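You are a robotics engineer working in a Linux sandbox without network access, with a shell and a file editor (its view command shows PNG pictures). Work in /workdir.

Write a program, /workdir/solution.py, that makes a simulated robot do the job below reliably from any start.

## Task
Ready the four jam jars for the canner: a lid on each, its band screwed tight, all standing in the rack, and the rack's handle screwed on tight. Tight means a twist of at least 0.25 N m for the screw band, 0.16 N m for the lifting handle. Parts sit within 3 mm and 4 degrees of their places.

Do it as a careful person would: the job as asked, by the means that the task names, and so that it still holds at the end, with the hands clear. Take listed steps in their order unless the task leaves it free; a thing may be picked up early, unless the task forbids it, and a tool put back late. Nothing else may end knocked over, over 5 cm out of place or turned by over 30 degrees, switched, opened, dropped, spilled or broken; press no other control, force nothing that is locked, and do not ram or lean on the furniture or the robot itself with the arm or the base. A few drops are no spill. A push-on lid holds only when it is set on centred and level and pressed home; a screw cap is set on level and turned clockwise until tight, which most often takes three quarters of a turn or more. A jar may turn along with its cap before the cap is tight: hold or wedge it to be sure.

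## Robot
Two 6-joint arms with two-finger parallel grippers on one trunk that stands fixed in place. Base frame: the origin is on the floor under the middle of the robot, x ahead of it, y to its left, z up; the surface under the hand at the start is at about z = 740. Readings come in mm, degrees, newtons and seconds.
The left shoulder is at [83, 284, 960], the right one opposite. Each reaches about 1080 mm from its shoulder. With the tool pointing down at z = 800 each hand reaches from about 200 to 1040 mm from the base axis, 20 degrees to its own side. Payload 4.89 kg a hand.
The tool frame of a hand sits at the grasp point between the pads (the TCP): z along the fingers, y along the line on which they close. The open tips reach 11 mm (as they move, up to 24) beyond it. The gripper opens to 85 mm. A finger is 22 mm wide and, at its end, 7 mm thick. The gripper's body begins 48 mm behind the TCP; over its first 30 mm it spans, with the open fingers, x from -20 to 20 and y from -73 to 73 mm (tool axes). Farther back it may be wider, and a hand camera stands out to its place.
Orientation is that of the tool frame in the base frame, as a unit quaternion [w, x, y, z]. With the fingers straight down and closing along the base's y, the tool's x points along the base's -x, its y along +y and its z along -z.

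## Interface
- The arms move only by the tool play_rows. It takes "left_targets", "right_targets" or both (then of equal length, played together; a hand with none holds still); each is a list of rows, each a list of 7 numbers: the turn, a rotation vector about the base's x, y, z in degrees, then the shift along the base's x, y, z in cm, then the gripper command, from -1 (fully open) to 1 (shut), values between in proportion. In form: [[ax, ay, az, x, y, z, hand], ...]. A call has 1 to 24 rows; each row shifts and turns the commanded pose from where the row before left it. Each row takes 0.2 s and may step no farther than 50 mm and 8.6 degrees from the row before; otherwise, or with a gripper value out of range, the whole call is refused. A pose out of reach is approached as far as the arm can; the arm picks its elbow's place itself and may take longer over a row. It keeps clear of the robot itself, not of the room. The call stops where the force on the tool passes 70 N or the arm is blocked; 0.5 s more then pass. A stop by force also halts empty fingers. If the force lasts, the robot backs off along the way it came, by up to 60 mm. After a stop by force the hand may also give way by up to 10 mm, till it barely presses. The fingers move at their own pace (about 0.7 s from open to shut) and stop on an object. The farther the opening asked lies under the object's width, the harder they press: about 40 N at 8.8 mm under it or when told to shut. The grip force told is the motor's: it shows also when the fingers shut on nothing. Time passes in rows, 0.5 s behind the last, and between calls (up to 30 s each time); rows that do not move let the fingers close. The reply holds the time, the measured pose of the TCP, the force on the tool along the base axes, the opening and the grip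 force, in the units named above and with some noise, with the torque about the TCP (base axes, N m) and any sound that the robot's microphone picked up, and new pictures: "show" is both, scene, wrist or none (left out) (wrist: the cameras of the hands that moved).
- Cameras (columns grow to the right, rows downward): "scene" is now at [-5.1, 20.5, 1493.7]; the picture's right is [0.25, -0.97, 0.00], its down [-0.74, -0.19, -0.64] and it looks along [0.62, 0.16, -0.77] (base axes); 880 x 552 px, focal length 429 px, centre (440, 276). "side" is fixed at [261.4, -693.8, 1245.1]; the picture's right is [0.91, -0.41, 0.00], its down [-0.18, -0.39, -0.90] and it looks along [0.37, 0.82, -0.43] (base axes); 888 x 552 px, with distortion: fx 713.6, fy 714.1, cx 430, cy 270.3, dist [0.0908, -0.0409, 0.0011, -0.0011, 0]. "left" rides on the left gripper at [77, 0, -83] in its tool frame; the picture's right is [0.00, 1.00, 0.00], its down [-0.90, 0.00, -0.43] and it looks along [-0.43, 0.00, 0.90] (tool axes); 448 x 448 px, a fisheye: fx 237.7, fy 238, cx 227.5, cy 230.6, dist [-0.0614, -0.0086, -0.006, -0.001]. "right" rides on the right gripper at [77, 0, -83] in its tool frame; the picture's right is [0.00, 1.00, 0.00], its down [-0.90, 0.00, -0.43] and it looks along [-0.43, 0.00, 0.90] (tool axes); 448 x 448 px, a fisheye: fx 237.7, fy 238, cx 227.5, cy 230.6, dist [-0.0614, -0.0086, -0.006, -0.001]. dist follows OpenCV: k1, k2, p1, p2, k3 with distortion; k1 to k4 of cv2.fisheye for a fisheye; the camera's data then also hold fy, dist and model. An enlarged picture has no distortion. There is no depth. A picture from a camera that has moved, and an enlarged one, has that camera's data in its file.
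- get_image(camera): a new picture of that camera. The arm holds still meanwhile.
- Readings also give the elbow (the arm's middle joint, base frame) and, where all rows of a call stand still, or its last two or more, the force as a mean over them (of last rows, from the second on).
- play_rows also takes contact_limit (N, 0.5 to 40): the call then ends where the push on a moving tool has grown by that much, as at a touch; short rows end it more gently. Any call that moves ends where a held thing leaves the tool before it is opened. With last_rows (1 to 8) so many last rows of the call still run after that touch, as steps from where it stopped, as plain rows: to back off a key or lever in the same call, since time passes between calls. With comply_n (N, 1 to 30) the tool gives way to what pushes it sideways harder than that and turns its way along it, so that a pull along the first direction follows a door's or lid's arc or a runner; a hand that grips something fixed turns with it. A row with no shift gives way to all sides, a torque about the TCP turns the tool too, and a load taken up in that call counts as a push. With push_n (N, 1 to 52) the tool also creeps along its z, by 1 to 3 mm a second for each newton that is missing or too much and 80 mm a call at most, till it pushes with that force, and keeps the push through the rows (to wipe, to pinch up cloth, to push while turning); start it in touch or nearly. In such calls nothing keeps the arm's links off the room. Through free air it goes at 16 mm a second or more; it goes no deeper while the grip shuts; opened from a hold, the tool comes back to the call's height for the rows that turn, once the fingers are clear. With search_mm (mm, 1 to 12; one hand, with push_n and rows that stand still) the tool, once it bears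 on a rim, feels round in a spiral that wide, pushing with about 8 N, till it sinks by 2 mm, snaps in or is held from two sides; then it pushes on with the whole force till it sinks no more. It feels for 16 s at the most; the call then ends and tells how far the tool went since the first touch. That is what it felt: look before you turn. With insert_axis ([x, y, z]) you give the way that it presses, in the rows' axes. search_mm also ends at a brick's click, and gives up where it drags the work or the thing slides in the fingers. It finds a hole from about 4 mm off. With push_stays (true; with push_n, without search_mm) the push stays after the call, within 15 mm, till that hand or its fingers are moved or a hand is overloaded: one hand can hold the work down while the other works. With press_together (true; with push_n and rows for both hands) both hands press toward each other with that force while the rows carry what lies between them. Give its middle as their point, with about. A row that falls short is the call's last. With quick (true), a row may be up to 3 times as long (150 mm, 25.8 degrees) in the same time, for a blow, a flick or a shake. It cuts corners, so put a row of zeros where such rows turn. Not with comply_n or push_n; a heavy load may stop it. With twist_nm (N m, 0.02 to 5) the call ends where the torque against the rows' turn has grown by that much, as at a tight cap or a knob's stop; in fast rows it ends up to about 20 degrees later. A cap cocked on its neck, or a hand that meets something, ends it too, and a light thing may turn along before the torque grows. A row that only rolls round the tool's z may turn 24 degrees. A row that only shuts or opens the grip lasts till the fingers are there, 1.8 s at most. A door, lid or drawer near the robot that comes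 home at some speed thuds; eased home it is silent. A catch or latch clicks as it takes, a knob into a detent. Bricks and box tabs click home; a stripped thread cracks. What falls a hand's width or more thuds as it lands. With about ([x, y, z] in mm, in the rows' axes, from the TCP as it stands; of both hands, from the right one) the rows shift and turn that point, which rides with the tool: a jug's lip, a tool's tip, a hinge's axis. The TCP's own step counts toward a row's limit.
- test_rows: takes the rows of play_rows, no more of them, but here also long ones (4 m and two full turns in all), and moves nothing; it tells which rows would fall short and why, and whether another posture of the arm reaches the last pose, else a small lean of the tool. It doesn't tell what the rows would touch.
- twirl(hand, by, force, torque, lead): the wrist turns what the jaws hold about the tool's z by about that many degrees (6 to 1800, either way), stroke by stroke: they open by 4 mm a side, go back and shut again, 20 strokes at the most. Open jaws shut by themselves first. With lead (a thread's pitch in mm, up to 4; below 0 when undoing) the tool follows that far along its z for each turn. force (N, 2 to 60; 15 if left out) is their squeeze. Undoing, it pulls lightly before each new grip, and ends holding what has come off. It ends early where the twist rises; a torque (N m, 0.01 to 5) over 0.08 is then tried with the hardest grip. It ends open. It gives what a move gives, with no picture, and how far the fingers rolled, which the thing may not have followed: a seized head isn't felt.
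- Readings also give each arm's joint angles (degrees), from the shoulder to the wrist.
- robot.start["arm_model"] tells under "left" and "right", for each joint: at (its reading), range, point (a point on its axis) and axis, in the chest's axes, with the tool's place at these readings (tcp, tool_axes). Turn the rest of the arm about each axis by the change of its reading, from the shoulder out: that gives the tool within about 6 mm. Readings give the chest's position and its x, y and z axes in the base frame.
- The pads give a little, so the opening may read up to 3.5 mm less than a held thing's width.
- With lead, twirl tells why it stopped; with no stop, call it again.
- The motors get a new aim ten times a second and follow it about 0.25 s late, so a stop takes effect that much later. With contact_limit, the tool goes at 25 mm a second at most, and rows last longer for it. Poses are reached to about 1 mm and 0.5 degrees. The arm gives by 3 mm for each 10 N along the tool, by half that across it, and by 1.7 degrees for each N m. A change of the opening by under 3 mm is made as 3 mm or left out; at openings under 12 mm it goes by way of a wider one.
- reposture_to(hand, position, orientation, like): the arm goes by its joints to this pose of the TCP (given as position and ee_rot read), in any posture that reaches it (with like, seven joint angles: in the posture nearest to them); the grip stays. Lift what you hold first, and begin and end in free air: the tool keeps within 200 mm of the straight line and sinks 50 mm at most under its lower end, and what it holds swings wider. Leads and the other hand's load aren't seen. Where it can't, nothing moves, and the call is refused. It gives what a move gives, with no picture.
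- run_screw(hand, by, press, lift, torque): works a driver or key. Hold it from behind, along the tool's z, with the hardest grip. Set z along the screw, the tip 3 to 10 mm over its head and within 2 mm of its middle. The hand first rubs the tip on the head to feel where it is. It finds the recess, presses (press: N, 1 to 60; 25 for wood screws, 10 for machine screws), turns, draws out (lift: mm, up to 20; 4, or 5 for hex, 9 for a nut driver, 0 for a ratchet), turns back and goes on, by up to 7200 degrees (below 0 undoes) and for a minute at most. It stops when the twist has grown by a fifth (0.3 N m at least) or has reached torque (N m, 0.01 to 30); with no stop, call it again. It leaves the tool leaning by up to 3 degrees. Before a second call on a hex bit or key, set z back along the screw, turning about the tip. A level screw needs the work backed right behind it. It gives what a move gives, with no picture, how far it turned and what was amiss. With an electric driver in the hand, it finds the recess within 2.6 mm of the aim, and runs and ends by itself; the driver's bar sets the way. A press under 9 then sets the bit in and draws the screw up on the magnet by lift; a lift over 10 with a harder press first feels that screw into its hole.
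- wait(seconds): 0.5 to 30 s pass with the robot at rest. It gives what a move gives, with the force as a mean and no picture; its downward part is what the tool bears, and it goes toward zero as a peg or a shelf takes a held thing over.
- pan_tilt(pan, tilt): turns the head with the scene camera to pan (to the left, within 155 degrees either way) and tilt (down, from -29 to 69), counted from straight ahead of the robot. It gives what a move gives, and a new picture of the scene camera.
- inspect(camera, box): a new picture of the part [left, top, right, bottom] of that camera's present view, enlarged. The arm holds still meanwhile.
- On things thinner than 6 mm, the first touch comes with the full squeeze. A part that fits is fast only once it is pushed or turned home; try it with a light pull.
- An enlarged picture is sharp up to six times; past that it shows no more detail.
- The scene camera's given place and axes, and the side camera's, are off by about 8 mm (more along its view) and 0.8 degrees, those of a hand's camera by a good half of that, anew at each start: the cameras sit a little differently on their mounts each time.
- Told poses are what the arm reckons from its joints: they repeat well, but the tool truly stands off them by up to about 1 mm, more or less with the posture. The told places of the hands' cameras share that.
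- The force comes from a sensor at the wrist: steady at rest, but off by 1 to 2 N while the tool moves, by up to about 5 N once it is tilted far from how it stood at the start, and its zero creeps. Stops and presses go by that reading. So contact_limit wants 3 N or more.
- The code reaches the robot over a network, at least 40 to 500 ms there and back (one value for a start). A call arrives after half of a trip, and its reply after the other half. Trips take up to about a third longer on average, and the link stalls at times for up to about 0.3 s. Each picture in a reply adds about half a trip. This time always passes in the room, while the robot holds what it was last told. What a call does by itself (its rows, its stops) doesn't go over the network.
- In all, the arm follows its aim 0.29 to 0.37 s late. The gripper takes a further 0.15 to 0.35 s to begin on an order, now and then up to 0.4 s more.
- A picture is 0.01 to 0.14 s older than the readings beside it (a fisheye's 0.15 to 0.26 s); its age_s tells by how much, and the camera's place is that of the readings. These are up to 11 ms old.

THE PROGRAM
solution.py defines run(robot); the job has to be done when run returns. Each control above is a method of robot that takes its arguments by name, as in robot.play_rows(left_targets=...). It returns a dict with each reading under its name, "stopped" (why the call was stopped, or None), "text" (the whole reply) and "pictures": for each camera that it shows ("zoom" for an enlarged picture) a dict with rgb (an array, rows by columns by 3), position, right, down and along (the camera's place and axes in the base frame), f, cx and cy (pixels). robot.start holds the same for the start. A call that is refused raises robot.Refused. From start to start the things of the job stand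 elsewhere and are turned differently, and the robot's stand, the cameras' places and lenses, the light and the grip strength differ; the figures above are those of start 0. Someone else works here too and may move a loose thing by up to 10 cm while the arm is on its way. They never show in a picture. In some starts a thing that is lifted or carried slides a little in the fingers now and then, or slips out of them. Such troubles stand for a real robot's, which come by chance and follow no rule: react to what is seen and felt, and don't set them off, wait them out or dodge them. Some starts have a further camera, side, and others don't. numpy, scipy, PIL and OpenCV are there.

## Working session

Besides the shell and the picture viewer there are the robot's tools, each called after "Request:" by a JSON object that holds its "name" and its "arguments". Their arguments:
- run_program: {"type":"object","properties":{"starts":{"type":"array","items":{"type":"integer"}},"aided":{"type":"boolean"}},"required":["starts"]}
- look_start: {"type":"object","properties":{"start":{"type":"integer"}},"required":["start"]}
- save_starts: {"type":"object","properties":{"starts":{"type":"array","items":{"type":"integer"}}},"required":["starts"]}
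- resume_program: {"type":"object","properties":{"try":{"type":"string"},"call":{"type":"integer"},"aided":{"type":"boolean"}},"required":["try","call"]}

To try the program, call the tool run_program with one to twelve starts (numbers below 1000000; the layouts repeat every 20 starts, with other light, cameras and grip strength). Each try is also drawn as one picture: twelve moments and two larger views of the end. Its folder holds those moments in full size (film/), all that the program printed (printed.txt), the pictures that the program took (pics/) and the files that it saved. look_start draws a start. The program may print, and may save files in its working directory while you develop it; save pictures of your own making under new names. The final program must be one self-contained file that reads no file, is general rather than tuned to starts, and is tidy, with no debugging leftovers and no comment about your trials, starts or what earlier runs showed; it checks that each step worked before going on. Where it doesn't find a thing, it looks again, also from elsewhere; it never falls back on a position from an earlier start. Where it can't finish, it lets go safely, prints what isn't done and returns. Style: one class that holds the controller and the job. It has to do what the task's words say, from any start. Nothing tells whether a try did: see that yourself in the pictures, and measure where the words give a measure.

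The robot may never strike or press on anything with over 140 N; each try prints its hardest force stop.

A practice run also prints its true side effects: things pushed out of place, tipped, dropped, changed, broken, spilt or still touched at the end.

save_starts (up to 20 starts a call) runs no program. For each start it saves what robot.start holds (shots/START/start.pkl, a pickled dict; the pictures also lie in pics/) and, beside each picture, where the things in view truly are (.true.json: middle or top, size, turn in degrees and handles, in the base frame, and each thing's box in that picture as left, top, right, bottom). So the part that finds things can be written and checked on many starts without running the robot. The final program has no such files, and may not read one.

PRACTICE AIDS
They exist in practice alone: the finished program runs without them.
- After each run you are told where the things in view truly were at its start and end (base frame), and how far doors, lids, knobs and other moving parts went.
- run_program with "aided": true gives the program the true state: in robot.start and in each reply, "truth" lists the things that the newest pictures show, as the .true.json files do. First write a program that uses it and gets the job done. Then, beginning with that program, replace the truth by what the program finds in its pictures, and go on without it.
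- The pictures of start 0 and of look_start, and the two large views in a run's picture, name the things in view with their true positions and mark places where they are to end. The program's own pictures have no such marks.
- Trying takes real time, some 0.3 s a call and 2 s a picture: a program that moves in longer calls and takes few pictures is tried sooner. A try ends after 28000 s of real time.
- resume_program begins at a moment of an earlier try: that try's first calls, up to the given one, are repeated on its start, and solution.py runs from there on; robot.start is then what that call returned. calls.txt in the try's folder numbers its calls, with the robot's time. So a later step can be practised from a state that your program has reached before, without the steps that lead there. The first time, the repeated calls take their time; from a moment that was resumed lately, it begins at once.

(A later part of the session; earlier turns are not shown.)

Request:
{"name": "run_program", "arguments": {"starts": [300,301,302,303,304,305,306,307]}}

```text
start 300: the program ran to its end; ended at 1228 s after 653 calls; force stops 0; side effects: none; picture: runs/030_start300/film.png
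truly, at the start (base frame, mm): canning rack middle [683.0, 73.0, 756.0], turned 179.0 degrees; jam jar middle [479.0, 579.0, 790.0], turned -28.0 degrees; jar lid middle [532.0, -135.0, 766.0], turned -90.0 degrees; jam jar middle [749.0, 424.0, 790.0], turned 97.0 degrees; jar lid middle [532.0, -225.0, 766.0], turned -90.0 degrees; jam jar middle [491.0, 266.0, 790.0], turned -162.0 degrees; jar lid middle [622.0, -135.0, 766.0], turned -90.0 degrees; jam jar middle [724.0, 549.0, 790.0], turned 29.0 degrees; jar lid middle [622.0, -225.0, 766.0], turned -90.0 degrees; screw band middle [554.0, 418.0, 758.0], turned 82.0 degrees; screw band middle [684.0, 221.0, 756.0], turned 45.0 degrees; screw band middle [455.0, -173.0, 757.0], turned -5.0 degrees; screw band middle [706.0, -185.0, 758.0], turned 53.0 degrees; lifting handle middle [686.0, -305.0, 810.0], turned -122.0 degrees; jar board middle [617.0, 407.0, 744.0], turned -91.0 degrees; lid board middle [622.0, -225.0, 750.0], turned -90.0 degrees
truly, at the end (base frame, mm): canning rack middle [684.0, 74.0, 756.0], turned 179.0 degrees; jam jar middle [639.0, 120.0, 789.0], turned -73.0 degrees; jar lid middle [729.0, 28.0, 830.0], turned -76.0 degrees; jam jar middle [637.0, 29.0, 789.0], turned 37.0 degrees; jar lid middle [730.0, 118.0, 830.0], turned -30.0 degrees; jam jar middle [730.0, 118.0, 789.0], turned -178.0 degrees; jar lid middle [638.0, 29.0, 830.0], turned -60.0 degrees; jam jar middle [729.0, 28.0, 789.0], turned -18.0 degrees; jar lid middle [640.0, 120.0, 830.0], turned -31.0 degrees; screw band middle [730.0, 118.0, 828.0], turned -139.0 degrees; screw band middle [639.0, 120.0, 828.0], turned -145.0 degrees; screw band middle [729.0, 28.0, 828.0], turned 178.0 degrees; screw band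 middle [637.0, 29.0, 828.0], turned -107.0 degrees; lifting handle middle [684.0, 74.0, 822.0], turned 154.0 degrees; jar board middle [617.0, 407.0, 744.0], turned -91.0 degrees; yellow napkin middle [425.0, -686.0, 757.0], its own corners [[358.0, -604.0, 741.0], [319.0, -721.0, 741.0], [437.0, -771.0, 741.0], [548.0, -657.0, 744.0]], 36% lying open
The jars are ready for the canner.

start 301: the program ran to its end; ended at 1300 s after 673 calls; force stops 0; side effects: none; picture: runs/030_start301/film.png
truly, at the start (base frame, mm): canning rack middle [550.0, 107.0, 756.0], turned 87.0 degrees; jam jar middle [622.0, 441.0, 790.0], turned -130.0 degrees; jar lid middle [444.0, -165.0, 766.0], turned -83.0 degrees; jam jar middle [439.0, 435.0, 786.0], turned 131.0 degrees; jar lid middle [455.0, -254.0, 766.0], turned -83.0 degrees; jam jar middle [630.0, 542.0, 790.0], turned 174.0 degrees; jar lid middle [533.0, -154.0, 766.0], turned -83.0 degrees; jam jar middle [718.0, 292.0, 790.0], turned 95.0 degrees; jar lid middle [544.0, -243.0, 766.0], turned -83.0 degrees; screw band middle [619.0, 253.0, 758.0], turned -145.0 degrees; screw band middle [707.0, 530.0, 758.0], turned -81.0 degrees; screw band middle [656.0, -170.0, 758.0], turned -36.0 degrees; screw band middle [593.0, -376.0, 758.0], turned 132.0 degrees; lifting handle middle [493.0, -40.0, 801.0], turned -179.0 degrees; jar board middle [622.0, 405.0, 744.0], turned -90.0 degrees; lid board middle [544.0, -243.0, 750.0], turned -83.0 degrees
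truly, at the end (base frame, mm): canning rack middle [551.0, 107.0, 756.0], turned 87.0 degrees; jam jar middle [508.0, 155.0, 789.0], turned 171.0 degrees; jar lid middle [507.0, 154.0, 830.0], turned -54.0 degrees; jam jar middle [503.0, 64.0, 789.0], turned 57.0 degrees; jar lid middle [595.0, 59.0, 830.0], turned -53.0 degrees; jam jar middle [595.0, 60.0, 789.0], turned 83.0 degrees; jar lid middle [503.0, 64.0, 830.0], turned -52.0 degrees; jam jar middle [598.0, 150.0, 789.0], turned 111.0 degrees; jar lid middle [598.0, 150.0, 830.0], turned 23.0 degrees; screw band middle [598.0, 150.0, 828.0], turned 42.0 degrees; screw band middle [503.0, 64.0, 828.0], turned 32.0 degrees; screw band middle [508.0, 155.0, 828.0], turned 166.0 degrees; screw band middle [595.0, 60.0, 828.0], turned -11.0 degrees; lifting handle middle [551.0, 107.0, 822.0], turned 74.0 degrees; lid board middle [544.0, -243.0, 750.0], turned -83.0 degrees; jar board middle [622.0, 405.0, 744.0], turned -90.0 degrees
The jars are ready for the canner.

start 302: the program ran to its end; ended at 1256 s after 696 calls; force stops 0; side effects: none; picture: runs/030_start302/film.png
truly, at the start (base frame, mm): canning rack middle [598.0, 112.0, 756.0], turned -15.0 degrees; jam jar middle [529.0, 429.0, 790.0], turned -115.0 degrees; jar lid middle [514.0, -141.0, 766.0], turned -78.0 degrees; jam jar middle [693.0, 558.0, 790.0], turned -108.0 degrees; jar lid middle [532.0, -229.0, 766.0], turned -78.0 degrees; jam jar middle [768.0, 554.0, 790.0], turned 179.0 degrees; jar lid middle [602.0, -122.0, 766.0], turned -78.0 degrees; jam jar middle [473.0, 576.0, 788.0], turned -69.0 degrees; jar lid middle [620.0, -210.0, 766.0], turned -78.0 degrees; screw band middle [614.0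, 353.0, 758.0], turned 54.0 degrees; screw band middle [698.0, 283.0, 758.0], turned -77.0 degrees; screw band middle [670.0, -113.0, 758.0], turned 105.0 degrees; screw band middle [785.0, -164.0, 756.0], turned 111.0 degrees; lifting handle middle [668.0, -44.0, 810.0], turned -177.0 degrees; lid board middle [620.0, -210.0, 750.0], turned -78.0 degrees; jar board middle [662.0, 448.0, 744.0], turned -93.0 degrees
truly, at the end (base frame, mm): canning rack middle [598.0, 112.0, 756.0], turned -15.0 degrees; jam jar middle [566.0, 168.0, 789.0], turned -175.0 degrees; jar lid middle [654.0, 145.0, 830.0], turned -48.0 degrees; jam jar middle [653.0, 145.0, 789.0], turned -167.0 degrees; jar lid middle [631.0, 58.0, 830.0], turned -64.0 degrees; jam jar middle [543.0, 80.0, 789.0], turned 122.0 degrees; jar lid middle [543.0, 79.0, 830.0], turned -49.0 degrees; jam jar middle [631.0, 57.0, 789.0], turned -169.0 degrees; jar lid middle [566.0, 167.0, 830.0], turned -49.0 degrees; screw band middle [543.0, 80.0, 828.0], turned -180.0 degrees; screw band middle [653.0, 145.0, 828.0], turned 50.0 degrees; screw band middle [631.0, 57.0, 828.0], turned -70.0 degrees; screw band middle [566.0, 168.0, 828.0], turned -42.0 degrees; lifting handle middle [598.0, 112.0, 822.0], turned 102.0 degrees; yellow napkin middle [475.0, -636.0, 757.0], its own corners [[408.0, -554.0, 741.0], [369.0, -671.0, 741.0], [487.0, -721.0, 741.0], [598.0, -607.0, 744.0]], 36% lying open; jar board middle [662.0, 448.0, 744.0], turned -93.0 degrees
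The jars are ready for the canner.

start 303: the program ran to its end; ended at 1434 s after 693 calls; force stops 0; side effects: none; picture: runs/030_start303/film.png
truly, at the start (base frame, mm): canning rack middle [569.0, 178.0, 756.0], turned 90.0 degrees; jam jar middle [570.0, 326.0, 790.0], turned -100.0 degrees; jar lid middle [616.0, -41.0, 766.0], turned -87.0 degrees; jam jar middle [825.0, 411.0, 790.0], turned 163.0 degrees; jar lid middle [621.0, -131.0, 766.0], turned -87.0 degrees; jam jar middle [655.0, 335.0, 790.0], turned 124.0 degrees; jar lid middle [706.0, -35.0, 766.0], turned -87.0 degrees; jam jar middle [788.0, 577.0, 790.0], turned 74.0 degrees; jar lid middle [711.0, -125.0, 766.0], turned -87.0 degrees; screw band middle [686.0, 678.0, 756.0], turned 162.0 degrees; screw band middle [572.0, 482.0, 758.0], turned -8.0 degrees; screw band middle [584.0, -234.0, 758.0], turned -171.0 degrees; screw band middle [799.0, -26.0, 758.0], turned 122.0 degrees; lifting handle middle [819.0, -138.0, 810.0], turned 63.0 degrees; lid board middle [711.0, -125.0, 750.0], turned -87.0 degrees; jar board middle [693.0, 497.0, 744.0], turned -86.0 degrees
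truly, at the end (base frame, mm): canning rack middle [569.0, 178.0, 756.0], turned 90.0 degrees; jam jar middle [615.0, 133.0, 789.0], turned -145.0 degrees; jar lid middle [524.0, 133.0, 830.0], turned -72.0 degrees; jam jar middle [614.0, 223.0, 789.0], turned 150.0 degrees; jar lid middle [615.0, 133.0, 830.0], turned -74.0 degrees; jam jar middle [523.0, 223.0, 789.0], turned 92.0 degrees; jar lid middle [615.0, 223.0, 830.0], turned -38.0 degrees; jam jar middle [524.0, 133.0, 789.0], turned 15.0 degrees; jar lid middle [522.0, 223.0, 830.0], turned -45.0 degrees; screw band middle [524.0, 133.0, 828.0], turned -109.0 degrees; screw band middle [614.0, 223.0, 828.0], turned 134.0 degrees; screw band middle [615.0, 133.0, 828.0], turned 29.0 degrees; screw band middle [523.0, 223.0, 828.0], turned -69.0 degrees; lifting handle middle [569.0, 178.0, 822.0], turned -102.0 degrees; yellow napkin middle [525.0, -586.0, 757.0], its own corners [[458.0, -504.0, 741.0], [419.0, -621.0, 741.0], [537.0, -671.0, 741.0], [648.0, -557.0, 744.0]], 36% lying open; jar board middle [693.0, 497.0, 744.0], turned -86.0 degrees
The jars are ready for the canner.

start 304: the program ran to its end; ended at 1648 s after 904 calls; force stops 0; side effects: jj band0 on the floor; picture: runs/030_start304/film.png
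truly, at the start (base frame, mm): canning rack middle [752.0, 135.0, 756.0], turned 37.0 degrees; jam jar middle [781.0, 428.0, 790.0], turned -88.0 degrees; jar lid middle [674.0, -105.0, 766.0], turned -89.0 degrees; jam jar middle [663.0, 426.0, 790.0], turned -4.0 degrees; jar lid middle [676.0, -195.0, 766.0], turned -89.0 degrees; jam jar middle [897.0, 346.0, 790.0], turned -166.0 degrees; jar lid middle [764.0, -103.0, 766.0], turned -89.0 degrees; jam jar middle [641.0, 515.0, 790.0], turned 131.0 degrees; jar lid middle [766.0, -193.0, 766.0], turned -89.0 degrees; screw band middle [802.0, 640.0, 756.0], turned -168.0 degrees; screw band middle [608.0, 303.0, 756.0], turned -85.0 degrees; screw band middle [613.0, -292.0, 758.0], turned -133.0 degrees; screw band middle [597.0, -134.0, 756.0], turned 163.0 degrees; lifting handle middle [807.0, -325.0, 810.0], turned 139.0 degrees; lid board middle [766.0, -193.0, 750.0], turned -89.0 degrees; jar board middle [772.0, 455.0, 744.0], turned -90.0 degrees
truly, at the end (base frame, mm): canning rack middle [763.0, 112.0, 756.0], turned 43.0 degrees; jam jar middle [761.0, 48.0, 789.0], turned -148.0 degrees; jar lid middle [826.0, 110.0, 830.0], turned 159.0 degrees; jam jar middle [765.0, 176.0, 789.0], turned -17.0 degrees; jar lid middle [453.0, -2.0, 822.0], turned -49.0 degrees; jam jar middle [452.0, -1.0, 781.0], turned 103.0 degrees; jar lid middle [766.0, 176.0, 830.0], turned -50.0 degrees; jam jar middle [827.0, 109.0, 789.0], turned -55.0 degrees; jar lid middle [761.0, 47.0, 830.0], turned -43.0 degrees; screw band middle [-2618.0, -1669.0, 28.0], turned -147.0 degrees; screw band middle [761.0, 48.0, 828.0], turned 89.0 degrees; screw band middle [765.0, 176.0, 828.0], turned 92.0 degrees;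 screw band middle [827.0, 109.0, 828.0], turned -140.0 degrees; lifting handle middle [807.0, -325.0, 810.0], turned 139.0 degrees; yellow napkin middle [575.0, -636.0, 757.0], its own corners [[508.0, -554.0, 741.0], [469.0, -671.0, 741.0], [587.0, -721.0, 741.0], [698.0, -607.0, 744.0]], 36% lying open
Trouble: the left hand closed to 0.0 mm, not 56
Trouble: the closed jar slipped out of the right hand
Trouble: the left hand met something on its way in
Trouble: the left hand fell short
Trouble: the closed jar slipped out of the left hand
Trouble: the band is not where it was
Trouble: the band is not where it was
Not found: band
Not found: band
Not done: a jar has no band; only 3 of the jars stand closed in the rack; the handle is not screwed on

start 305: the program ran to its end; ended at 1386 s after 737 calls; force stops 0; side effects: none; picture: runs/030_start305/film.png
truly, at the start (base frame, mm): canning rack middle [561.0, 129.0, 756.0], turned 85.0 degrees; jam jar middle [491.0, 552.0, 768.0], turned 88.0 degrees; jar lid middle [632.0, -85.0, 766.0], turned -90.0 degrees; jam jar middle [838.0, 454.0, 790.0], turned -23.0 degrees; jar lid middle [632.0, -175.0, 766.0], turned -90.0 degrees; jam jar middle [838.0, 556.0, 790.0], turned -114.0 degrees; jar lid middle [722.0, -85.0, 766.0], turned -90.0 degrees; jam jar middle [787.0, 215.0, 768.0], turned -178.0 degrees; jar lid middle [722.0, -175.0, 766.0], turned -90.0 degrees; screw band middle [704.0, 528.0, 758.0], turned 0.0 degrees; screw band middle [633.0, 399.0, 758.0], turned 151.0 degrees; screw band middle [574.0, -254.0, 758.0], turned -101.0 degrees; screw band middle [842.0, -130.0, 758.0], turned -97.0 degrees; lifting handle middle [668.0, -419.0, 754.0], turned 176.0 degrees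; lid board middle [722.0, -175.0, 750.0], turned -90.0 degrees; jar board middle [722.0, 455.0, 744.0], turned -90.0 degrees
truly, at the end (base frame, mm): canning rack middle [561.0, 129.0, 756.0], turned 85.0 degrees; jam jar middle [520.0, 178.0, 789.0], turned -80.0 degrees; jar lid middle [602.0, 79.0, 830.0], turned -79.0 degrees; jam jar middle [602.0, 80.0, 789.0], turned -70.0 degrees; jar lid middle [611.0, 170.0, 830.0], turned -62.0 degrees; jam jar middle [512.0, 88.0, 789.0], turned -169.0 degrees; jar lid middle [512.0, 87.0, 830.0], turned -75.0 degrees; jam jar middle [610.0, 170.0, 789.0], turned 155.0 degrees; jar lid middle [520.0, 178.0, 830.0], turned -44.0 degrees; screw band middle [610.0, 170.0, 828.0], turned 110.0 degrees; screw band middle [602.0, 80.0, 828.0], turned -84.0 degrees; screw band middle [512.0, 88.0, 828.0], turned 94.0 degrees; screw band middle [520.0, 178.0, 828.0], turned 119.0 degrees; lifting handle middle [561.0, 129.0, 822.0], turned -17.0 degrees; yellow napkin middle [525.0, -636.0, 757.0], its own corners [[458.0, -554.0, 741.0], [419.0, -671.0, 741.0], [537.0, -721.0, 741.0], [648.0, -607.0, 744.0]], 36% lying open; jar board middle [722.0, 455.0, 744.0], turned -90.0 degrees
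Trouble: the lid slipped out of the right hand
Trouble: the closed jar slipped out of the right hand
The jars are ready for the canner.

start 306: the program ran to its end; ended at 1544 s after 708 calls; force stops 0; side effects: none; picture: runs/030_start306/film.png
truly, at the start (base frame, mm): canning rack middle [812.0, 249.0, 756.0], turned 17.0 degrees; jam jar middle [761.0, 410.0, 790.0], turned -170.0 degrees; jar lid middle [782.0, 15.0, 766.0], turned -90.0 degrees; jam jar middle [826.0, 613.0, 790.0], turned 63.0 degrees; jar lid middle [782.0, -75.0, 766.0], turned -90.0 degrees; jam jar middle [796.0, 501.0, 790.0], turned -107.0 degrees; jar lid middle [872.0, 15.0, 766.0], turned -90.0 degrees; jam jar middle [909.0, 571.0, 790.0], turned -107.0 degrees; jar lid middle [872.0, -75.0, 766.0], turned -90.0 degrees; screw band middle [743.0, 716.0, 758.0], turned 86.0 degrees; screw band middle [990.0, 639.0, 758.0], turned -90.0 degrees; screw band middle [982.0, -120.0, 758.0], turned -16.0 degrees; screw band middle [703.0, -7.0, 756.0], turned 62.0 degrees; lifting handle middle [925.0, -221.0, 810.0], turned 56.0 degrees; jar board middle [862.0, 576.0, 744.0], turned -92.0 degrees; lid board middle [872.0, -75.0, 750.0], turned -90.0 degrees
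truly, at the end (base frame, mm): canning rack middle [812.0, 249.0, 756.0], turned 17.0 degrees; jam jar middle [869.0, 220.0, 789.0], turned 174.0 degrees; jar lid middle [755.0, 279.0, 830.0], turned -61.0 degrees; jam jar middle [782.0, 192.0, 789.0], turned 18.0 degrees; jar lid middle [868.0, 220.0, 830.0], turned -45.0 degrees; jam jar middle [755.0, 279.0, 789.0], turned -123.0 degrees; jar lid middle [782.0, 192.0, 830.0], turned -60.0 degrees; jam jar middle [841.0, 306.0, 789.0], turned -137.0 degrees; jar lid middle [842.0, 306.0, 830.0], turned -60.0 degrees; screw band middle [782.0, 192.0, 828.0], turned -151.0 degrees; screw band middle [869.0, 220.0, 828.0], turned 66.0 degrees; screw band middle [841.0, 306.0, 828.0], turned -175.0 degrees; screw band middle [755.0, 279.0, 828.0], turned -98.0 degrees; lifting handle middle [812.0, 249.0, 822.0], turned -61.0 degrees; yellow napkin middle [675.0, -536.0, 757.0], its own corners [[608.0, -454.0, 741.0], [569.0, -571.0, 741.0], [687.0, -621.0, 741.0], [798.0, -507.0, 744.0]], 36% lying open
Trouble: the left hand closed to 0.0 mm, not 57
The jars are ready for the canner.

start 307: the program ran to its end; ended at 1302 s after 696 calls; force stops 0; side effects: none; picture: runs/030_start307/film.png
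truly, at the start (base frame, mm): canning rack middle [736.0, 125.0, 756.0], turned -94.0 degrees; jam jar middle [590.0, 359.0, 786.0], turned 77.0 degrees; jar lid middle [669.0, -90.0, 766.0], turned -88.0 degrees; jam jar middle [792.0, 234.0, 784.0], turned -9.0 degrees; jar lid middle [671.0, -180.0, 766.0], turned -88.0 degrees; jam jar middle [878.0, 308.0, 790.0], turned 89.0 degrees; jar lid middle [759.0, -88.0, 766.0], turned -88.0 degrees; jam jar middle [802.0, 391.0, 790.0], turned -80.0 degrees; jar lid middle [761.0, -178.0, 766.0], turned -88.0 degrees; screw band middle [682.0, 486.0, 758.0], turned 33.0 degrees; screw band middle [768.0, 573.0, 758.0], turned -179.0 degrees; screw band middle [880.0, -82.0, 758.0], turned -72.0 degrees; screw band middle [648.0, -347.0, 758.0], turned -128.0 degrees; lifting handle middle [703.0, 44.0, 782.0], turned 53.0 degrees; lid board middle [761.0, -178.0, 750.0], turned -88.0 degrees; jar board middle [772.0, 455.0, 744.0], turned -90.0 degrees
truly, at the end (base frame, mm): canning rack middle [737.0, 126.0, 756.0], turned -94.0 degrees; jam jar middle [780.0, 78.0, 789.0], turned 32.0 degrees; jar lid middle [689.0, 84.0, 830.0], turned -57.0 degrees; jam jar middle [695.0, 175.0, 789.0], turned -25.0 degrees; jar lid middle [785.0, 169.0, 830.0], turned 2.0 degrees; jam jar middle [785.0, 169.0, 789.0], turned 118.0 degrees; jar lid middle [695.0, 175.0, 830.0], turned -73.0 degrees; jam jar middle [688.0, 84.0, 789.0], turned -109.0 degrees; jar lid middle [780.0, 78.0, 830.0], turned -57.0 degrees; screw band middle [780.0, 78.0, 828.0], turned 160.0 degrees; screw band middle [688.0, 84.0, 828.0], turned -52.0 degrees; screw band middle [785.0, 169.0, 828.0], turned 176.0 degrees; screw band middle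 [695.0, 175.0, 828.0], turned 88.0 degrees; lifting handle middle [737.0, 126.0, 822.0], turned -131.0 degrees; yellow napkin middle [575.0, -636.0, 757.0], its own corners [[508.0, -554.0, 741.0], [469.0, -670.0, 741.0], [588.0, -721.0, 741.0], [698.0, -607.0, 744.0]], 36% lying open
The jars are ready for the canner.
```

View /workdir/runs/030_start304/film.png

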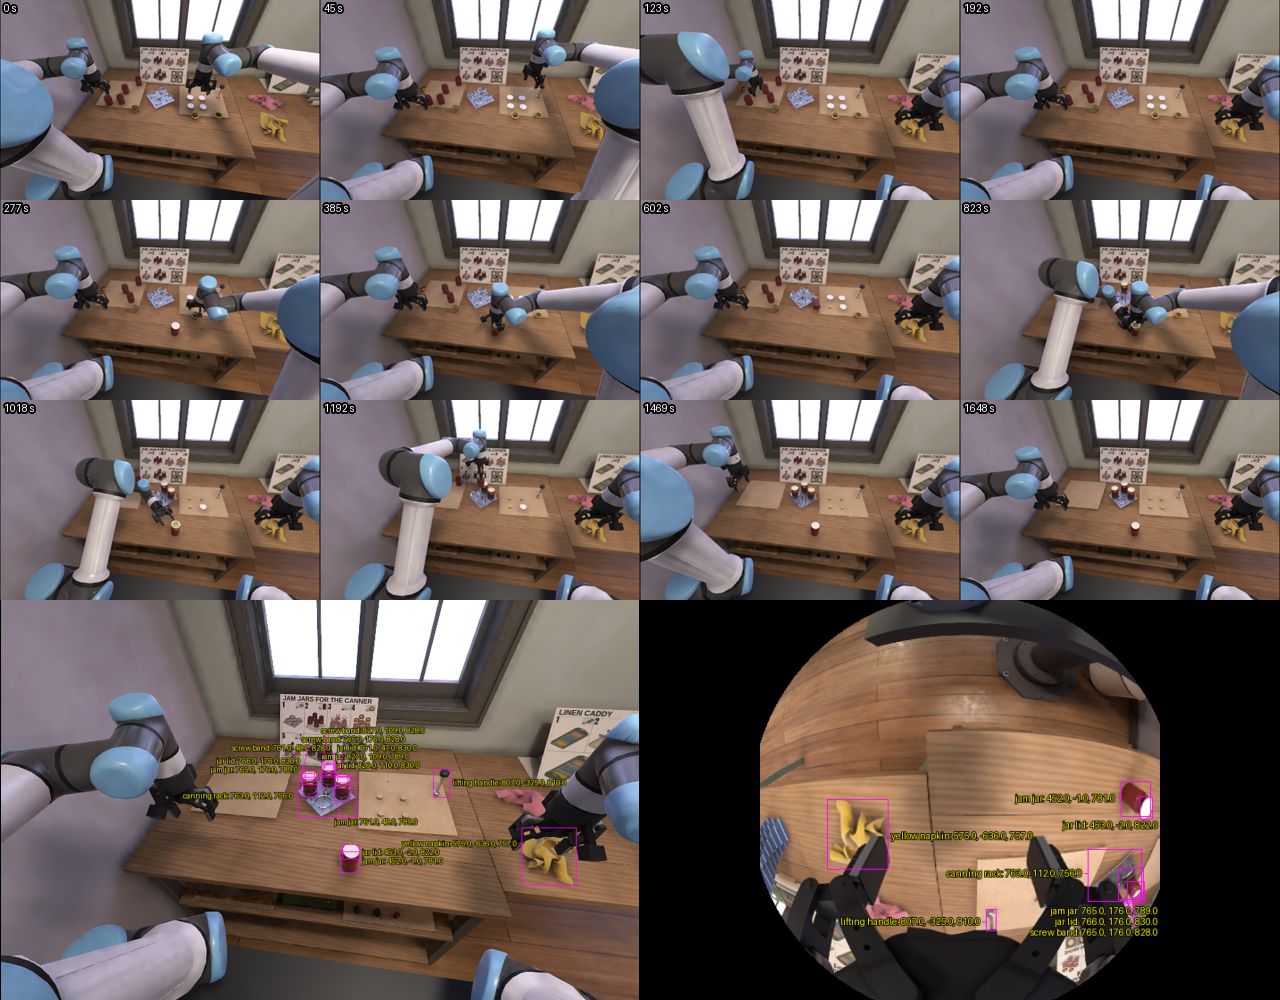

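```bash
cd /workdir; head -c 1500 runs/030_start304/calls.txt; echo; grep -n -i -E "thud|crash|stopped|left the|clat" runs/030_start304/calls.txt | cut -c1-260 | head -40; ls runs/030_start304/pics | wc -l; ls runs/030_start304/pics | head; ls runs/030_start304/film
```

```text
1 3.0 s play_rows
2 6.7 s play_rows
3 6.7 s get_image
4 9.1 s play_rows
5 9.2 s get_image
6 11.6 s play_rows
7 11.6 s get_image
8 14.0 s play_rows
9 14.1 s get_image
10 16.4 s play_rows
11 16.5 s get_image
12 18.9 s play_rows
13 19.0 s get_image
14 22.8 s play_rows
15 27.3 s play_rows
16 27.3 s get_image
17 29.7 s play_rows
18 29.8 s get_image
19 32.1 s play_rows
20 32.2 s get_image
21 34.6 s play_rows
22 34.6 s get_image
23 37.0 s play_rows
24 37.0 s get_image
25 39.4 s play_rows
26 39.5 s get_image
27 44.8 s play_rows
28 44.9 s get_image
29 45.0 s inspect
30 47.4 s play_rows
31 47.5 s get_image
32 47.6 s inspect
33 49.9 s play_rows
34 50.0 s get_image
35 50.3 s inspect
36 52.1 s play_rows
37 52.2 s inspect
38 54.5 s play_rows
39 54.6 s inspect
40 56.9 s play_rows
41 57.0 s inspect
42 65.9 s play_rows
43 70.7 s play_rows
44 70.8 s get_image
45 70.9 s inspect
46 73.3 s play_rows
47 73.4 s get_image
48 73.5 s inspect
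49 75.9 s play_rows
50 75.9 s get_image
51 76.1 s inspect
52 77.8 s play_rows
53 77.9 s inspect
54 80.2 s play_rows
55 80.3 s inspect
56 82.7 s play_rows
57 82.7 s inspect
58 116.7 s play_rows
59 116.8 s inspect
60 118.7 s play_rows
61 118.8 s inspect
62 122.1 s play_rows
63 123.0 s play_rows
64 123.8 s play_rows
65 127.1 s play_rows
66 128.0 s play_rows
67 129.7 s play_rows
68 131.0 s play_rows
69 134.1 s play_rows
70 137.8 s play_rows
71 141.5 s play_rows
72 141.6 s get_image
73 144.0 s play_rows
74 144.0 s get_image
75 146.4 s play_rows
76 146.5 s get_image
77 
572
000_left.json
000_left.png
000_right.json
000_right.png
000_scene.json
000_scene.png
000_side.json
000_side.png
004_left.json
004_left.png
00_0s.png
01_45s.png
02_123s.png
03_192s.png
04_277s.png
05_385s.png
06_602s.png
07_823s.png
08_1018s.png
09_1192s.png
10_1469s.png
11_1648s.png
```

```bash
cd /workdir; cat dev/mont.py; ls runs/030_start304/pics | grep png | tr '\n' ' ' | head -c 6000; echo; cat runs/030_start304/pics/$(ls runs/030_start304/pics | grep zoom.json | tail -1); sed -n '740,904p' runs/030_start304/calls.txt | grep -v play_rows | tr '\n' ';'
```

```text
import sys,cv2,numpy as np,glob
# usage: mont.py rundir cols height idx...
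d=sys.argv[1]; cols=int(sys.argv[2]); H=int(sys.argv[3]); ims=[]
for i in sys.argv[4:]:
    f=glob.glob(f'{d}/pics/{int(i):03d}_*.png')[0] if i.isdigit() else (i if '/' in i else f'{d}/{i}')
    im=cv2.imread(f); h,w=im.shape[:2]
    if w>h*1.3 and 'zoom' in f: im=im[:,(w-h)//2:(w+h)//2]; h,w=im.shape[:2]
    im=cv2.resize(im,(int(w*H/h),H),interpolation=cv2.INTER_AREA if H<h else cv2.INTER_CUBIC)
    cv2.putText(im,i[-14:],(4,16),0,.55,(0,255,255),1); ims.append(im)
W=max(i.shape[1] for i in ims)
ims=[np.pad(i,((0,0),(0,W-i.shape[1]),(0,0))) for i in ims]
while len(ims)%cols: ims.append(np.zeros_like(ims[0]))
cv2.imwrite('tmp/a.png',np.vstack([np.hstack(ims[i:i+cols]) for i in range(0,len(ims),cols)]))
000_left.png 000_right.png 000_scene.png 000_side.png 004_left.png 006_left.png 008_left.png 011_left.png 013_left.png 015_left.png 019_right.png 022_right.png 024_right.png 026_right.png 029_right.png 031_right.png 034_right.png 035_zoom.png 037_right.png 038_zoom.png 041_right.png 042_zoom.png 044_zoom.png 046_zoom.png 049_zoom.png 053_left.png 054_zoom.png 057_left.png 058_zoom.png 060_left.png 062_zoom.png 064_zoom.png 066_zoom.png 069_zoom.png 072_zoom.png 074_zoom.png 088_left.png 090_left.png 093_left.png 095_left.png 097_left.png 099_left.png 103_right.png 105_right.png 108_right.png 110_right.png 112_right.png 114_right.png 118_zoom.png 120_zoom.png 128_zoom.png 138_zoom.png 142_zoom.png 144_zoom.png 153_zoom.png 156_zoom.png 157_zoom.png 166_zoom.png 169_zoom.png 171_zoom.png 178_zoom.png 182_zoom.png 183_zoom.png 189_zoom.png 193_zoom.png 201_zoom.png 227_zoom.png 232_zoom.png 239_zoom.png 244_left.png 246_left.png 248_left.png 251_left.png 253_left.png 255_left.png 258_right.png 260_right.png 262_right.png 264_right.png 267_right.png 269_right.png 273_zoom.png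 275_zoom.png 287_left.png 289_left.png 291_left.png 293_left.png 295_left.png 297_left.png 300_right.png 302_right.png 304_right.png 307_right.png 309_right.png 311_right.png 314_zoom.png 316_zoom.png 323_left.png 325_left.png 327_left.png 329_left.png 331_left.png 333_left.png 336_right.png 338_right.png 341_right.png 343_right.png 345_right.png 347_right.png 351_zoom.png 353_zoom.png 358_zoom.png 369_zoom.png 371_zoom.png 379_zoom.png 382_zoom.png 383_zoom.png 391_zoom.png 393_zoom.png 395_zoom.png 399_zoom.png 409_zoom.png 412_zoom.png 414_zoom.png 420_zoom.png 423_zoom.png 424_zoom.png 433_zoom.png 436_zoom.png 438_zoom.png 440_zoom.png 442_zoom.png 451_zoom.png 454_zoom.png 455_zoom.png 461_zoom.png 463_zoom.png 473_zoom.png 498_zoom.png 504_zoom.png 508_zoom.png 511_zoom.png 512_zoom.png 520_zoom.png 522_zoom.png 524_zoom.png 532_zoom.png 541_zoom.png 544_zoom.png 546_zoom.png 554_zoom.png 557_zoom.png 558_zoom.png 567_zoom.png 569_zoom.png 571_zoom.png 579_zoom.png 582_zoom.png 583_zoom.png 591_zoom.png 594_zoom.png 605_zoom.png 632_zoom.png 637_zoom.png 645_zoom.png 651_left.png 653_left.png 655_left.png 657_left.png 659_left.png 662_left.png 665_right.png 667_right.png 669_right.png 671_right.png 673_right.png 675_right.png 678_zoom.png 680_zoom.png 688_zoom.png 692_zoom.png 693_zoom.png 701_zoom.png 703_zoom.png 705_zoom.png 709_zoom.png 719_zoom.png 722_zoom.png 724_zoom.png 733_zoom.png 736_zoom.png 737_zoom.png 745_zoom.png 748_zoom.png 750_zoom.png 758_zoom.png 761_zoom.png 762_zoom.png 768_zoom.png 770_zoom.png 774_left.png 776_left.png 778_left.png 780_left.png 782_left.png 784_left.png 787_right.png 789_right.png 791_right.png 793_right.png 795_right.png 797_right.png 800_zoom.png 802_zoom.png 805_left.png 807_left.png 809_left.png 811_left.png 813_left.png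 815_left.png 819_right.png 821_right.png 823_right.png 825_right.png 827_right.png 829_right.png 832_left.png 834_left.png 836_left.png 838_left.png 840_left.png 842_left.png 845_right.png 847_right.png 849_right.png 851_right.png 853_right.png 855_right.png 859_left.png 861_left.png 863_left.png 865_left.png 867_left.png 869_left.png 872_right.png 874_right.png 876_right.png 878_right.png 880_right.png 882_right.png 885_left.png 887_left.png 889_left.png 891_left.png 893_left.png 895_left.png 898_right.png 900_right.png 902_right.png 904_right.png 906_right.png 909_right.png 912_left.png 914_left.png 916_left.png 918_left.png 920_left.png 922_left.png 925_right.png 927_right.png 929_right.png 931_right.png 933_right.png 935_right.png 938_left.png 940_left.png 942_left.png 944_left.png 946_left.png 948_left.png 951_right.png 953_right.png 956_right.png 958_right.png 960_right.png 962_right.png 
{"position": [479.2, -468.9, 1021.9], "right": [0.9998, -0.0206, -0.0023], "down": [-0.02, -0.9871, 0.1592], "along": [-0.0055, -0.1591, -0.9873], "f": 989.6, "cx": -27.3, "cy": 329.0, "age_s": 0.167}740 1352.5 s get_image;742 1355.0 s get_image;745 1366.3 s inspect;747 1368.6 s inspect;750 1377.4 s get_image;752 1379.9 s get_image;754 1382.3 s get_image;756 1384.8 s get_image;758 1387.2 s get_image;760 1389.7 s get_image;763 1398.1 s get_image;765 1400.6 s get_image;767 1403.0 s get_image;769 1405.6 s get_image;771 1408.0 s get_image;773 1410.4 s get_image;776 1423.7 s get_image;778 1426.1 s get_image;780 1428.5 s get_image;782 1431.4 s get_image;784 1433.8 s get_image;786 1436.2 s get_image;789 1445.4 s get_image;791 1447.8 s get_image;793 1450.2 s get_image;795 1453.5 s get_image;797 1455.9 s get_image;799 1458.3 s get_image;802 1469.3 s get_image;804 1471.7 s get_image;806 1474.1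 s get_image;808 1476.6 s get_image;810 1479.0 s get_image;812 1481.4 s get_image;815 1489.8 s get_image;817 1492.2 s get_image;819 1494.6 s get_image;821 1497.1 s get_image;823 1499.5 s get_image;825 1501.9 s get_image;828 1513.8 s get_image;830 1516.2 s get_image;832 1518.6 s get_image;834 1521.5 s get_image;836 1523.9 s get_image;838 1526.3 s get_image;841 1535.5 s get_image;843 1537.9 s get_image;845 1540.3 s get_image;847 1543.6 s get_image;849 1546.0 s get_image;851 1548.5 s get_image;854 1559.6 s get_image;856 1562.0 s get_image;858 1564.4 s get_image;860 1566.9 s get_image;862 1569.3 s get_image;864 1571.8 s get_image;867 1580.2 s get_image;869 1582.7 s get_image;871 1585.1 s get_image;873 1587.5 s get_image;875 1590.0 s get_image;877 1592.4 s get_image;880 1605.0 s get_image;882 1607.4 s get_image;884 1609.8 s get_image;886 1612.7 s get_image;888 1615.2 s get_image;890 1617.6 s get_image;893 1626.8 s get_image;895 1629.2 s get_image;897 1631.6 s get_image;899 1634.9 s get_image;901 1637.5 s get_image;903 1640.0 s get_image;
```

```bash
cd /workdir; python3 dev/mont.py runs/030_start304 5 300 011 097 253 295 331 657 780 809 637 645 678 680 688 692 693 768 770 800 802 750
```

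```text
(no output)
```

View /workdir/tmp/a.png

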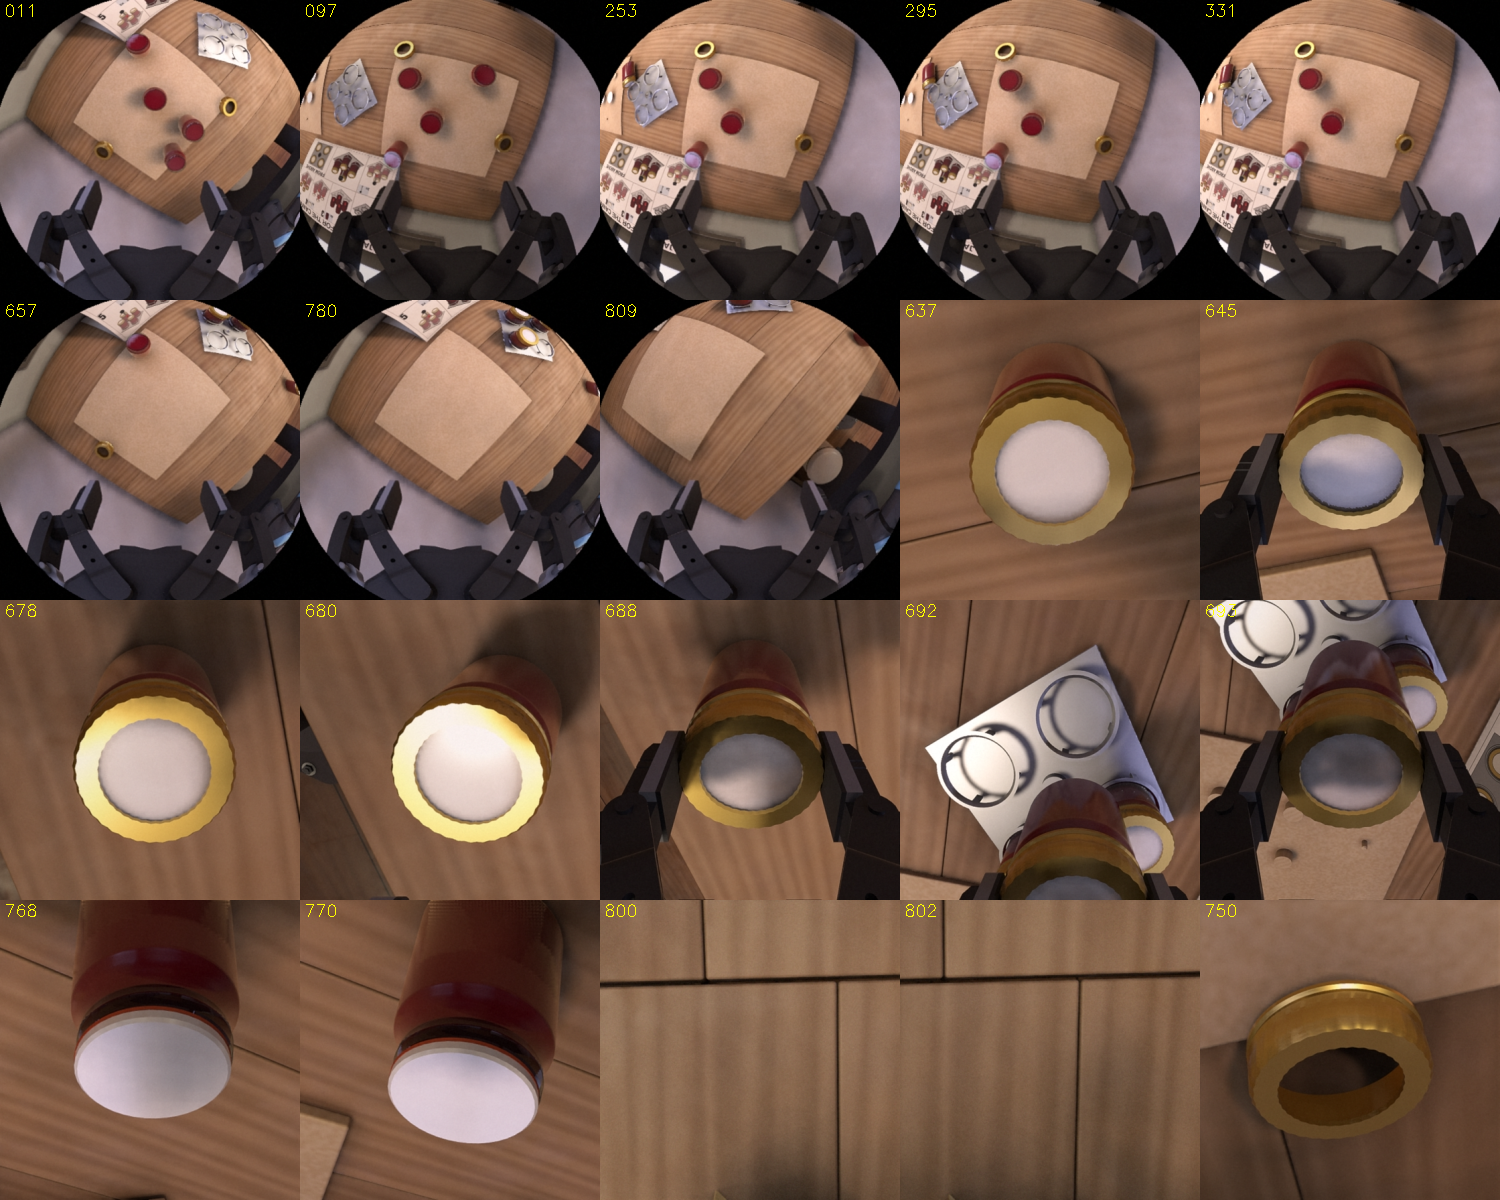

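```bash
cd /workdir; python3 dev/mont.py runs/030_start304 4 380 748 750 758 761 762 768 770 774; sed -n '690,727p' runs/030_start304/calls.txt | tr '\n' ';'; for i in 748 750 758 761 762 768 770; do cat runs/030_start304/pics/${i}_zoom.json; echo; done
```

```text
690 1276.3 s play_rows;691 1276.4 s inspect;692 1280.6 s play_rows;693 1284.2 s play_rows;694 1284.2 s inspect;695 1286.0 s play_rows;696 1286.1 s inspect;697 1290.0 s play_rows;698 1290.8 s play_rows;699 1291.7 s play_rows;700 1293.4 s play_rows;701 1294.3 s play_rows;702 1295.2 s play_rows;703 1297.1 s play_rows;704 1297.2 s inspect;705 1299.0 s play_rows;706 1303.8 s play_rows;707 1303.8 s inspect;708 1304.2 s inspect;709 1306.0 s play_rows;710 1308.1 s play_rows;711 1309.4 s play_rows;712 1310.5 s play_rows;713 1312.0 s play_rows;714 1312.0 s inspect;715 1314.2 s play_rows;716 1314.3 s inspect;717 1318.5 s play_rows;718 1322.2 s play_rows;719 1322.2 s get_image;720 1324.6 s play_rows;721 1324.7 s get_image;722 1327.0 s play_rows;723 1327.1 s get_image;724 1329.5 s play_rows;725 1329.5 s get_image;726 1331.9 s play_rows;727 1332.0 s get_image;{"position": [751.9, 531.1, 918.0], "right": [-0.9489, 0.3044, -0.0838], "down": [0.1858, 0.753, 0.6313], "along": [0.2553, 0.5834, -0.771], "f": 1010.9, "cx": 240.1, "cy": 304.8, "age_s": 0.173}
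{"position": [799.9, 516.1, 922.1], "right": [-0.9488, 0.3045, -0.0837], "down": [0.1859, 0.753, 0.6313], "along": [0.2553, 0.5834, -0.771], "f": 972.9, "cx": -22.8, "cy": 302.0, "age_s": 0.167}
{"position": [742.2, 552.7, 822.0], "right": [-0.8627, 0.4913, -0.1199], "down": [0.2698, 0.6476, 0.7126], "along": [0.4277, 0.5824, -0.6913], "f": 574.1, "cx": 231.7, "cy": 131.7, "age_s": 0.171}
{"position": [393.6, -36.2, 914.2], "right": [-0.5005, 0.8658, 0.0064], "down": [0.4681, 0.2643, 0.8432], "along": [0.7283, 0.425, -0.5375], "f": 383.1, "cx": 230.0, "cy": 463.3, "age_s": 0.165}
{"position": [393.5, -36.3, 914.2], "right": [-0.5005, 0.8657, 0.0065], "down": [0.468, 0.2641, 0.8433], "along": [0.7284, 0.4252, -0.5374], "f": 574.1, "cx": 228.6, "cy": 131.8, "age_s": 0.163}
{"position": [309.2, -84.4, 963.7], "right": [-0.501, 0.8654, -0.0005], "down": [0.4971, 0.2882, 0.8184], "along": [0.7085, 0.4098, -0.5745], "f": 1069.8, "cx": 236.3, "cy": 340.1, "age_s": 0.159}
{"position": [284.4, -41.7, 963.8], "right": [-0.5009, 0.8655, -0.0007], "down": [0.497, 0.2883, 0.8185], "along": [0.7086, 0.4096, -0.5745], "f": 1004.1, "cx": 475.3, "cy": 376.3, "age_s": 0.165}
```

View /workdir/tmp/a.png

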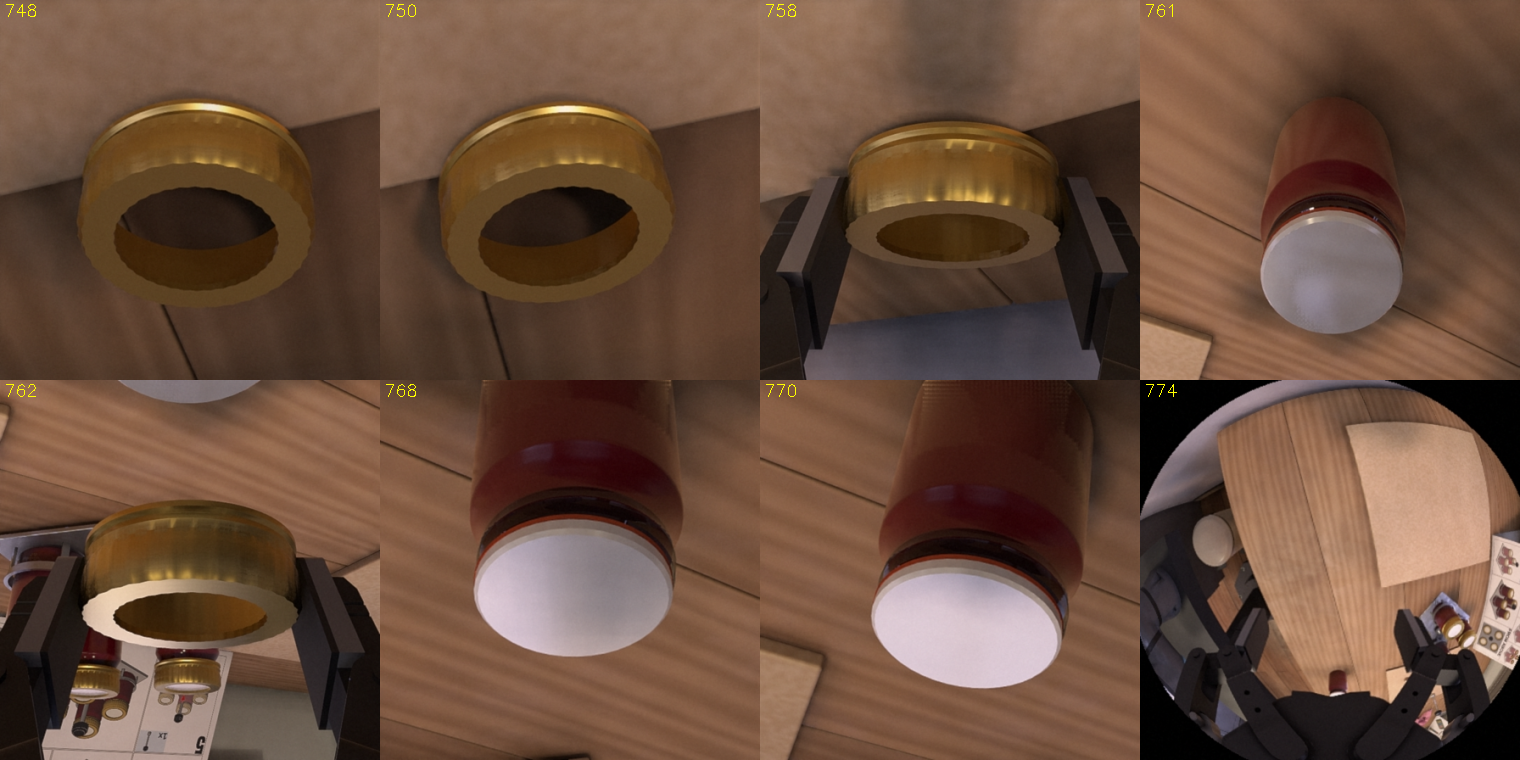

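```bash
cd /workdir; cat dev/lib.py; cat dev/m4.py | head -40; cat dev/x5.py; cat runs/030_start304/pics/000_left.json
```

```text
import sys,os,time; sys.path.insert(0,'/workdir/dev')
from ds import *
for f in ('p0','p1','p2','p3','p4','p5'):
    if os.path.exists(f'/workdir/dev/{f}.py'): exec(compile(open(f'/workdir/dev/{f}.py').read(),f+'.py','exec'))
np.set_printoptions(precision=2,suppress=True,linewidth=200)
def tool_of(r,h):
    q=r[h+'_ee_rot']; return Record(place=np.array(r[h+'_position']),axes=Rotation.from_quat([q[1],q[2],q[3],q[0]]).as_matrix())
def mk(r,h,cam=None,fix=None,wood=None):
    v=make_view(r['pictures'][cam or h],h,tool_of(r,h),r[h+'_grip_width'],np.zeros(6) if fix is None else fix[h],wood); v.rgb=r['pictures'][cam or h]['rgb']; return v
def survey_views(log,fix=None): return [mk(r,h,fix=fix) for t,r in log if t=='survey' for h in HANDS]
def save(ims,n,name='a'):
    ims=list(ims)
    while len(ims)%n: ims.append(0*ims[0])
    cv2.imwrite(f'/workdir/tmp/{name}.png',np.vstack([np.hstack(ims[i:i+n]) for i in range(0,len(ims),n)]))
KIND={'jam jar':'jar','jar lid':'lid','screw band':'band','lifting handle':'handle','canning rack':'rack'}
def draw(v,th,k=1,col=(0,255,0),im=None):
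    if im is None: im=cv2.resize(v.rgb[:,:,::-1],None,fx=k,fy=k,interpolation=cv2.INTER_CUBIC)
    L=outline(th.kind,th.centre[None],th.axis[None],v); px,o,l=L.pixels,L.outward,L.length
    for u,n,w in zip(px[0],o[0],l[0]):
        if w>0:
            u=(u+.5)*k-.5; t=n[::-1]*[1,-1]*2.5
            cv2.line(im,tuple(((u-t)*16).astype(int)),tuple(((u+t)*16).astype(int)),col,1,cv2.LINE_AA,4)
    return im
FIX=pickle.load(open('/workdir/tmp/fix.pkl','rb'))
exec(open('/workdir/dev/meta.py').read().split("if __name__")[0])
ims=[]
for a in sys.argv[1:]:
    run,ns=a.split(':'); M=metas(run)
    for m in M:
        if m['n'] in map(int,ns.split(',')):
            v,th=view_of(m); ims.append(shown(v,th)); print(run,m['n'],likeness(th.kind,th.centre[None],th.axis[None],[v],0.5))
save(ims,min(4,len(ims)))

_run=run
def run(robot):
    pics={}
    for h in HANDS:
        r=robot.get_image(camera=h); pics[h]=r['pictures'][h]
    r=robot.wait(seconds=0.5)
    class R:
        def __getattr__(s,n): return getattr(robot,n)
    R.start={**robot.start,**r,'pictures':pics}
    init=Canner.__init__
    def i(c,rb):
        init(c,rb); c.wanted.update(WANTED)
    Canner.__init__=i
    global _LIMIT
    _LIMIT=r['clock']+SPAN
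    _run(R())
{"position": [432.1, 446.7, 1077.3], "right": [-0.001, 1.0, 0.0004], "down": [0.9028, 0.0007, 0.4302], "along": [0.4302, 0.0008, -0.9028], "f": 237.7, "cx": 227.5, "cy": 230.6, "fy": 238.0, "dist": [-0.0614, -0.0086, -0.006, -0.001], "model": "fisheye", "age_s": 0.169}
```

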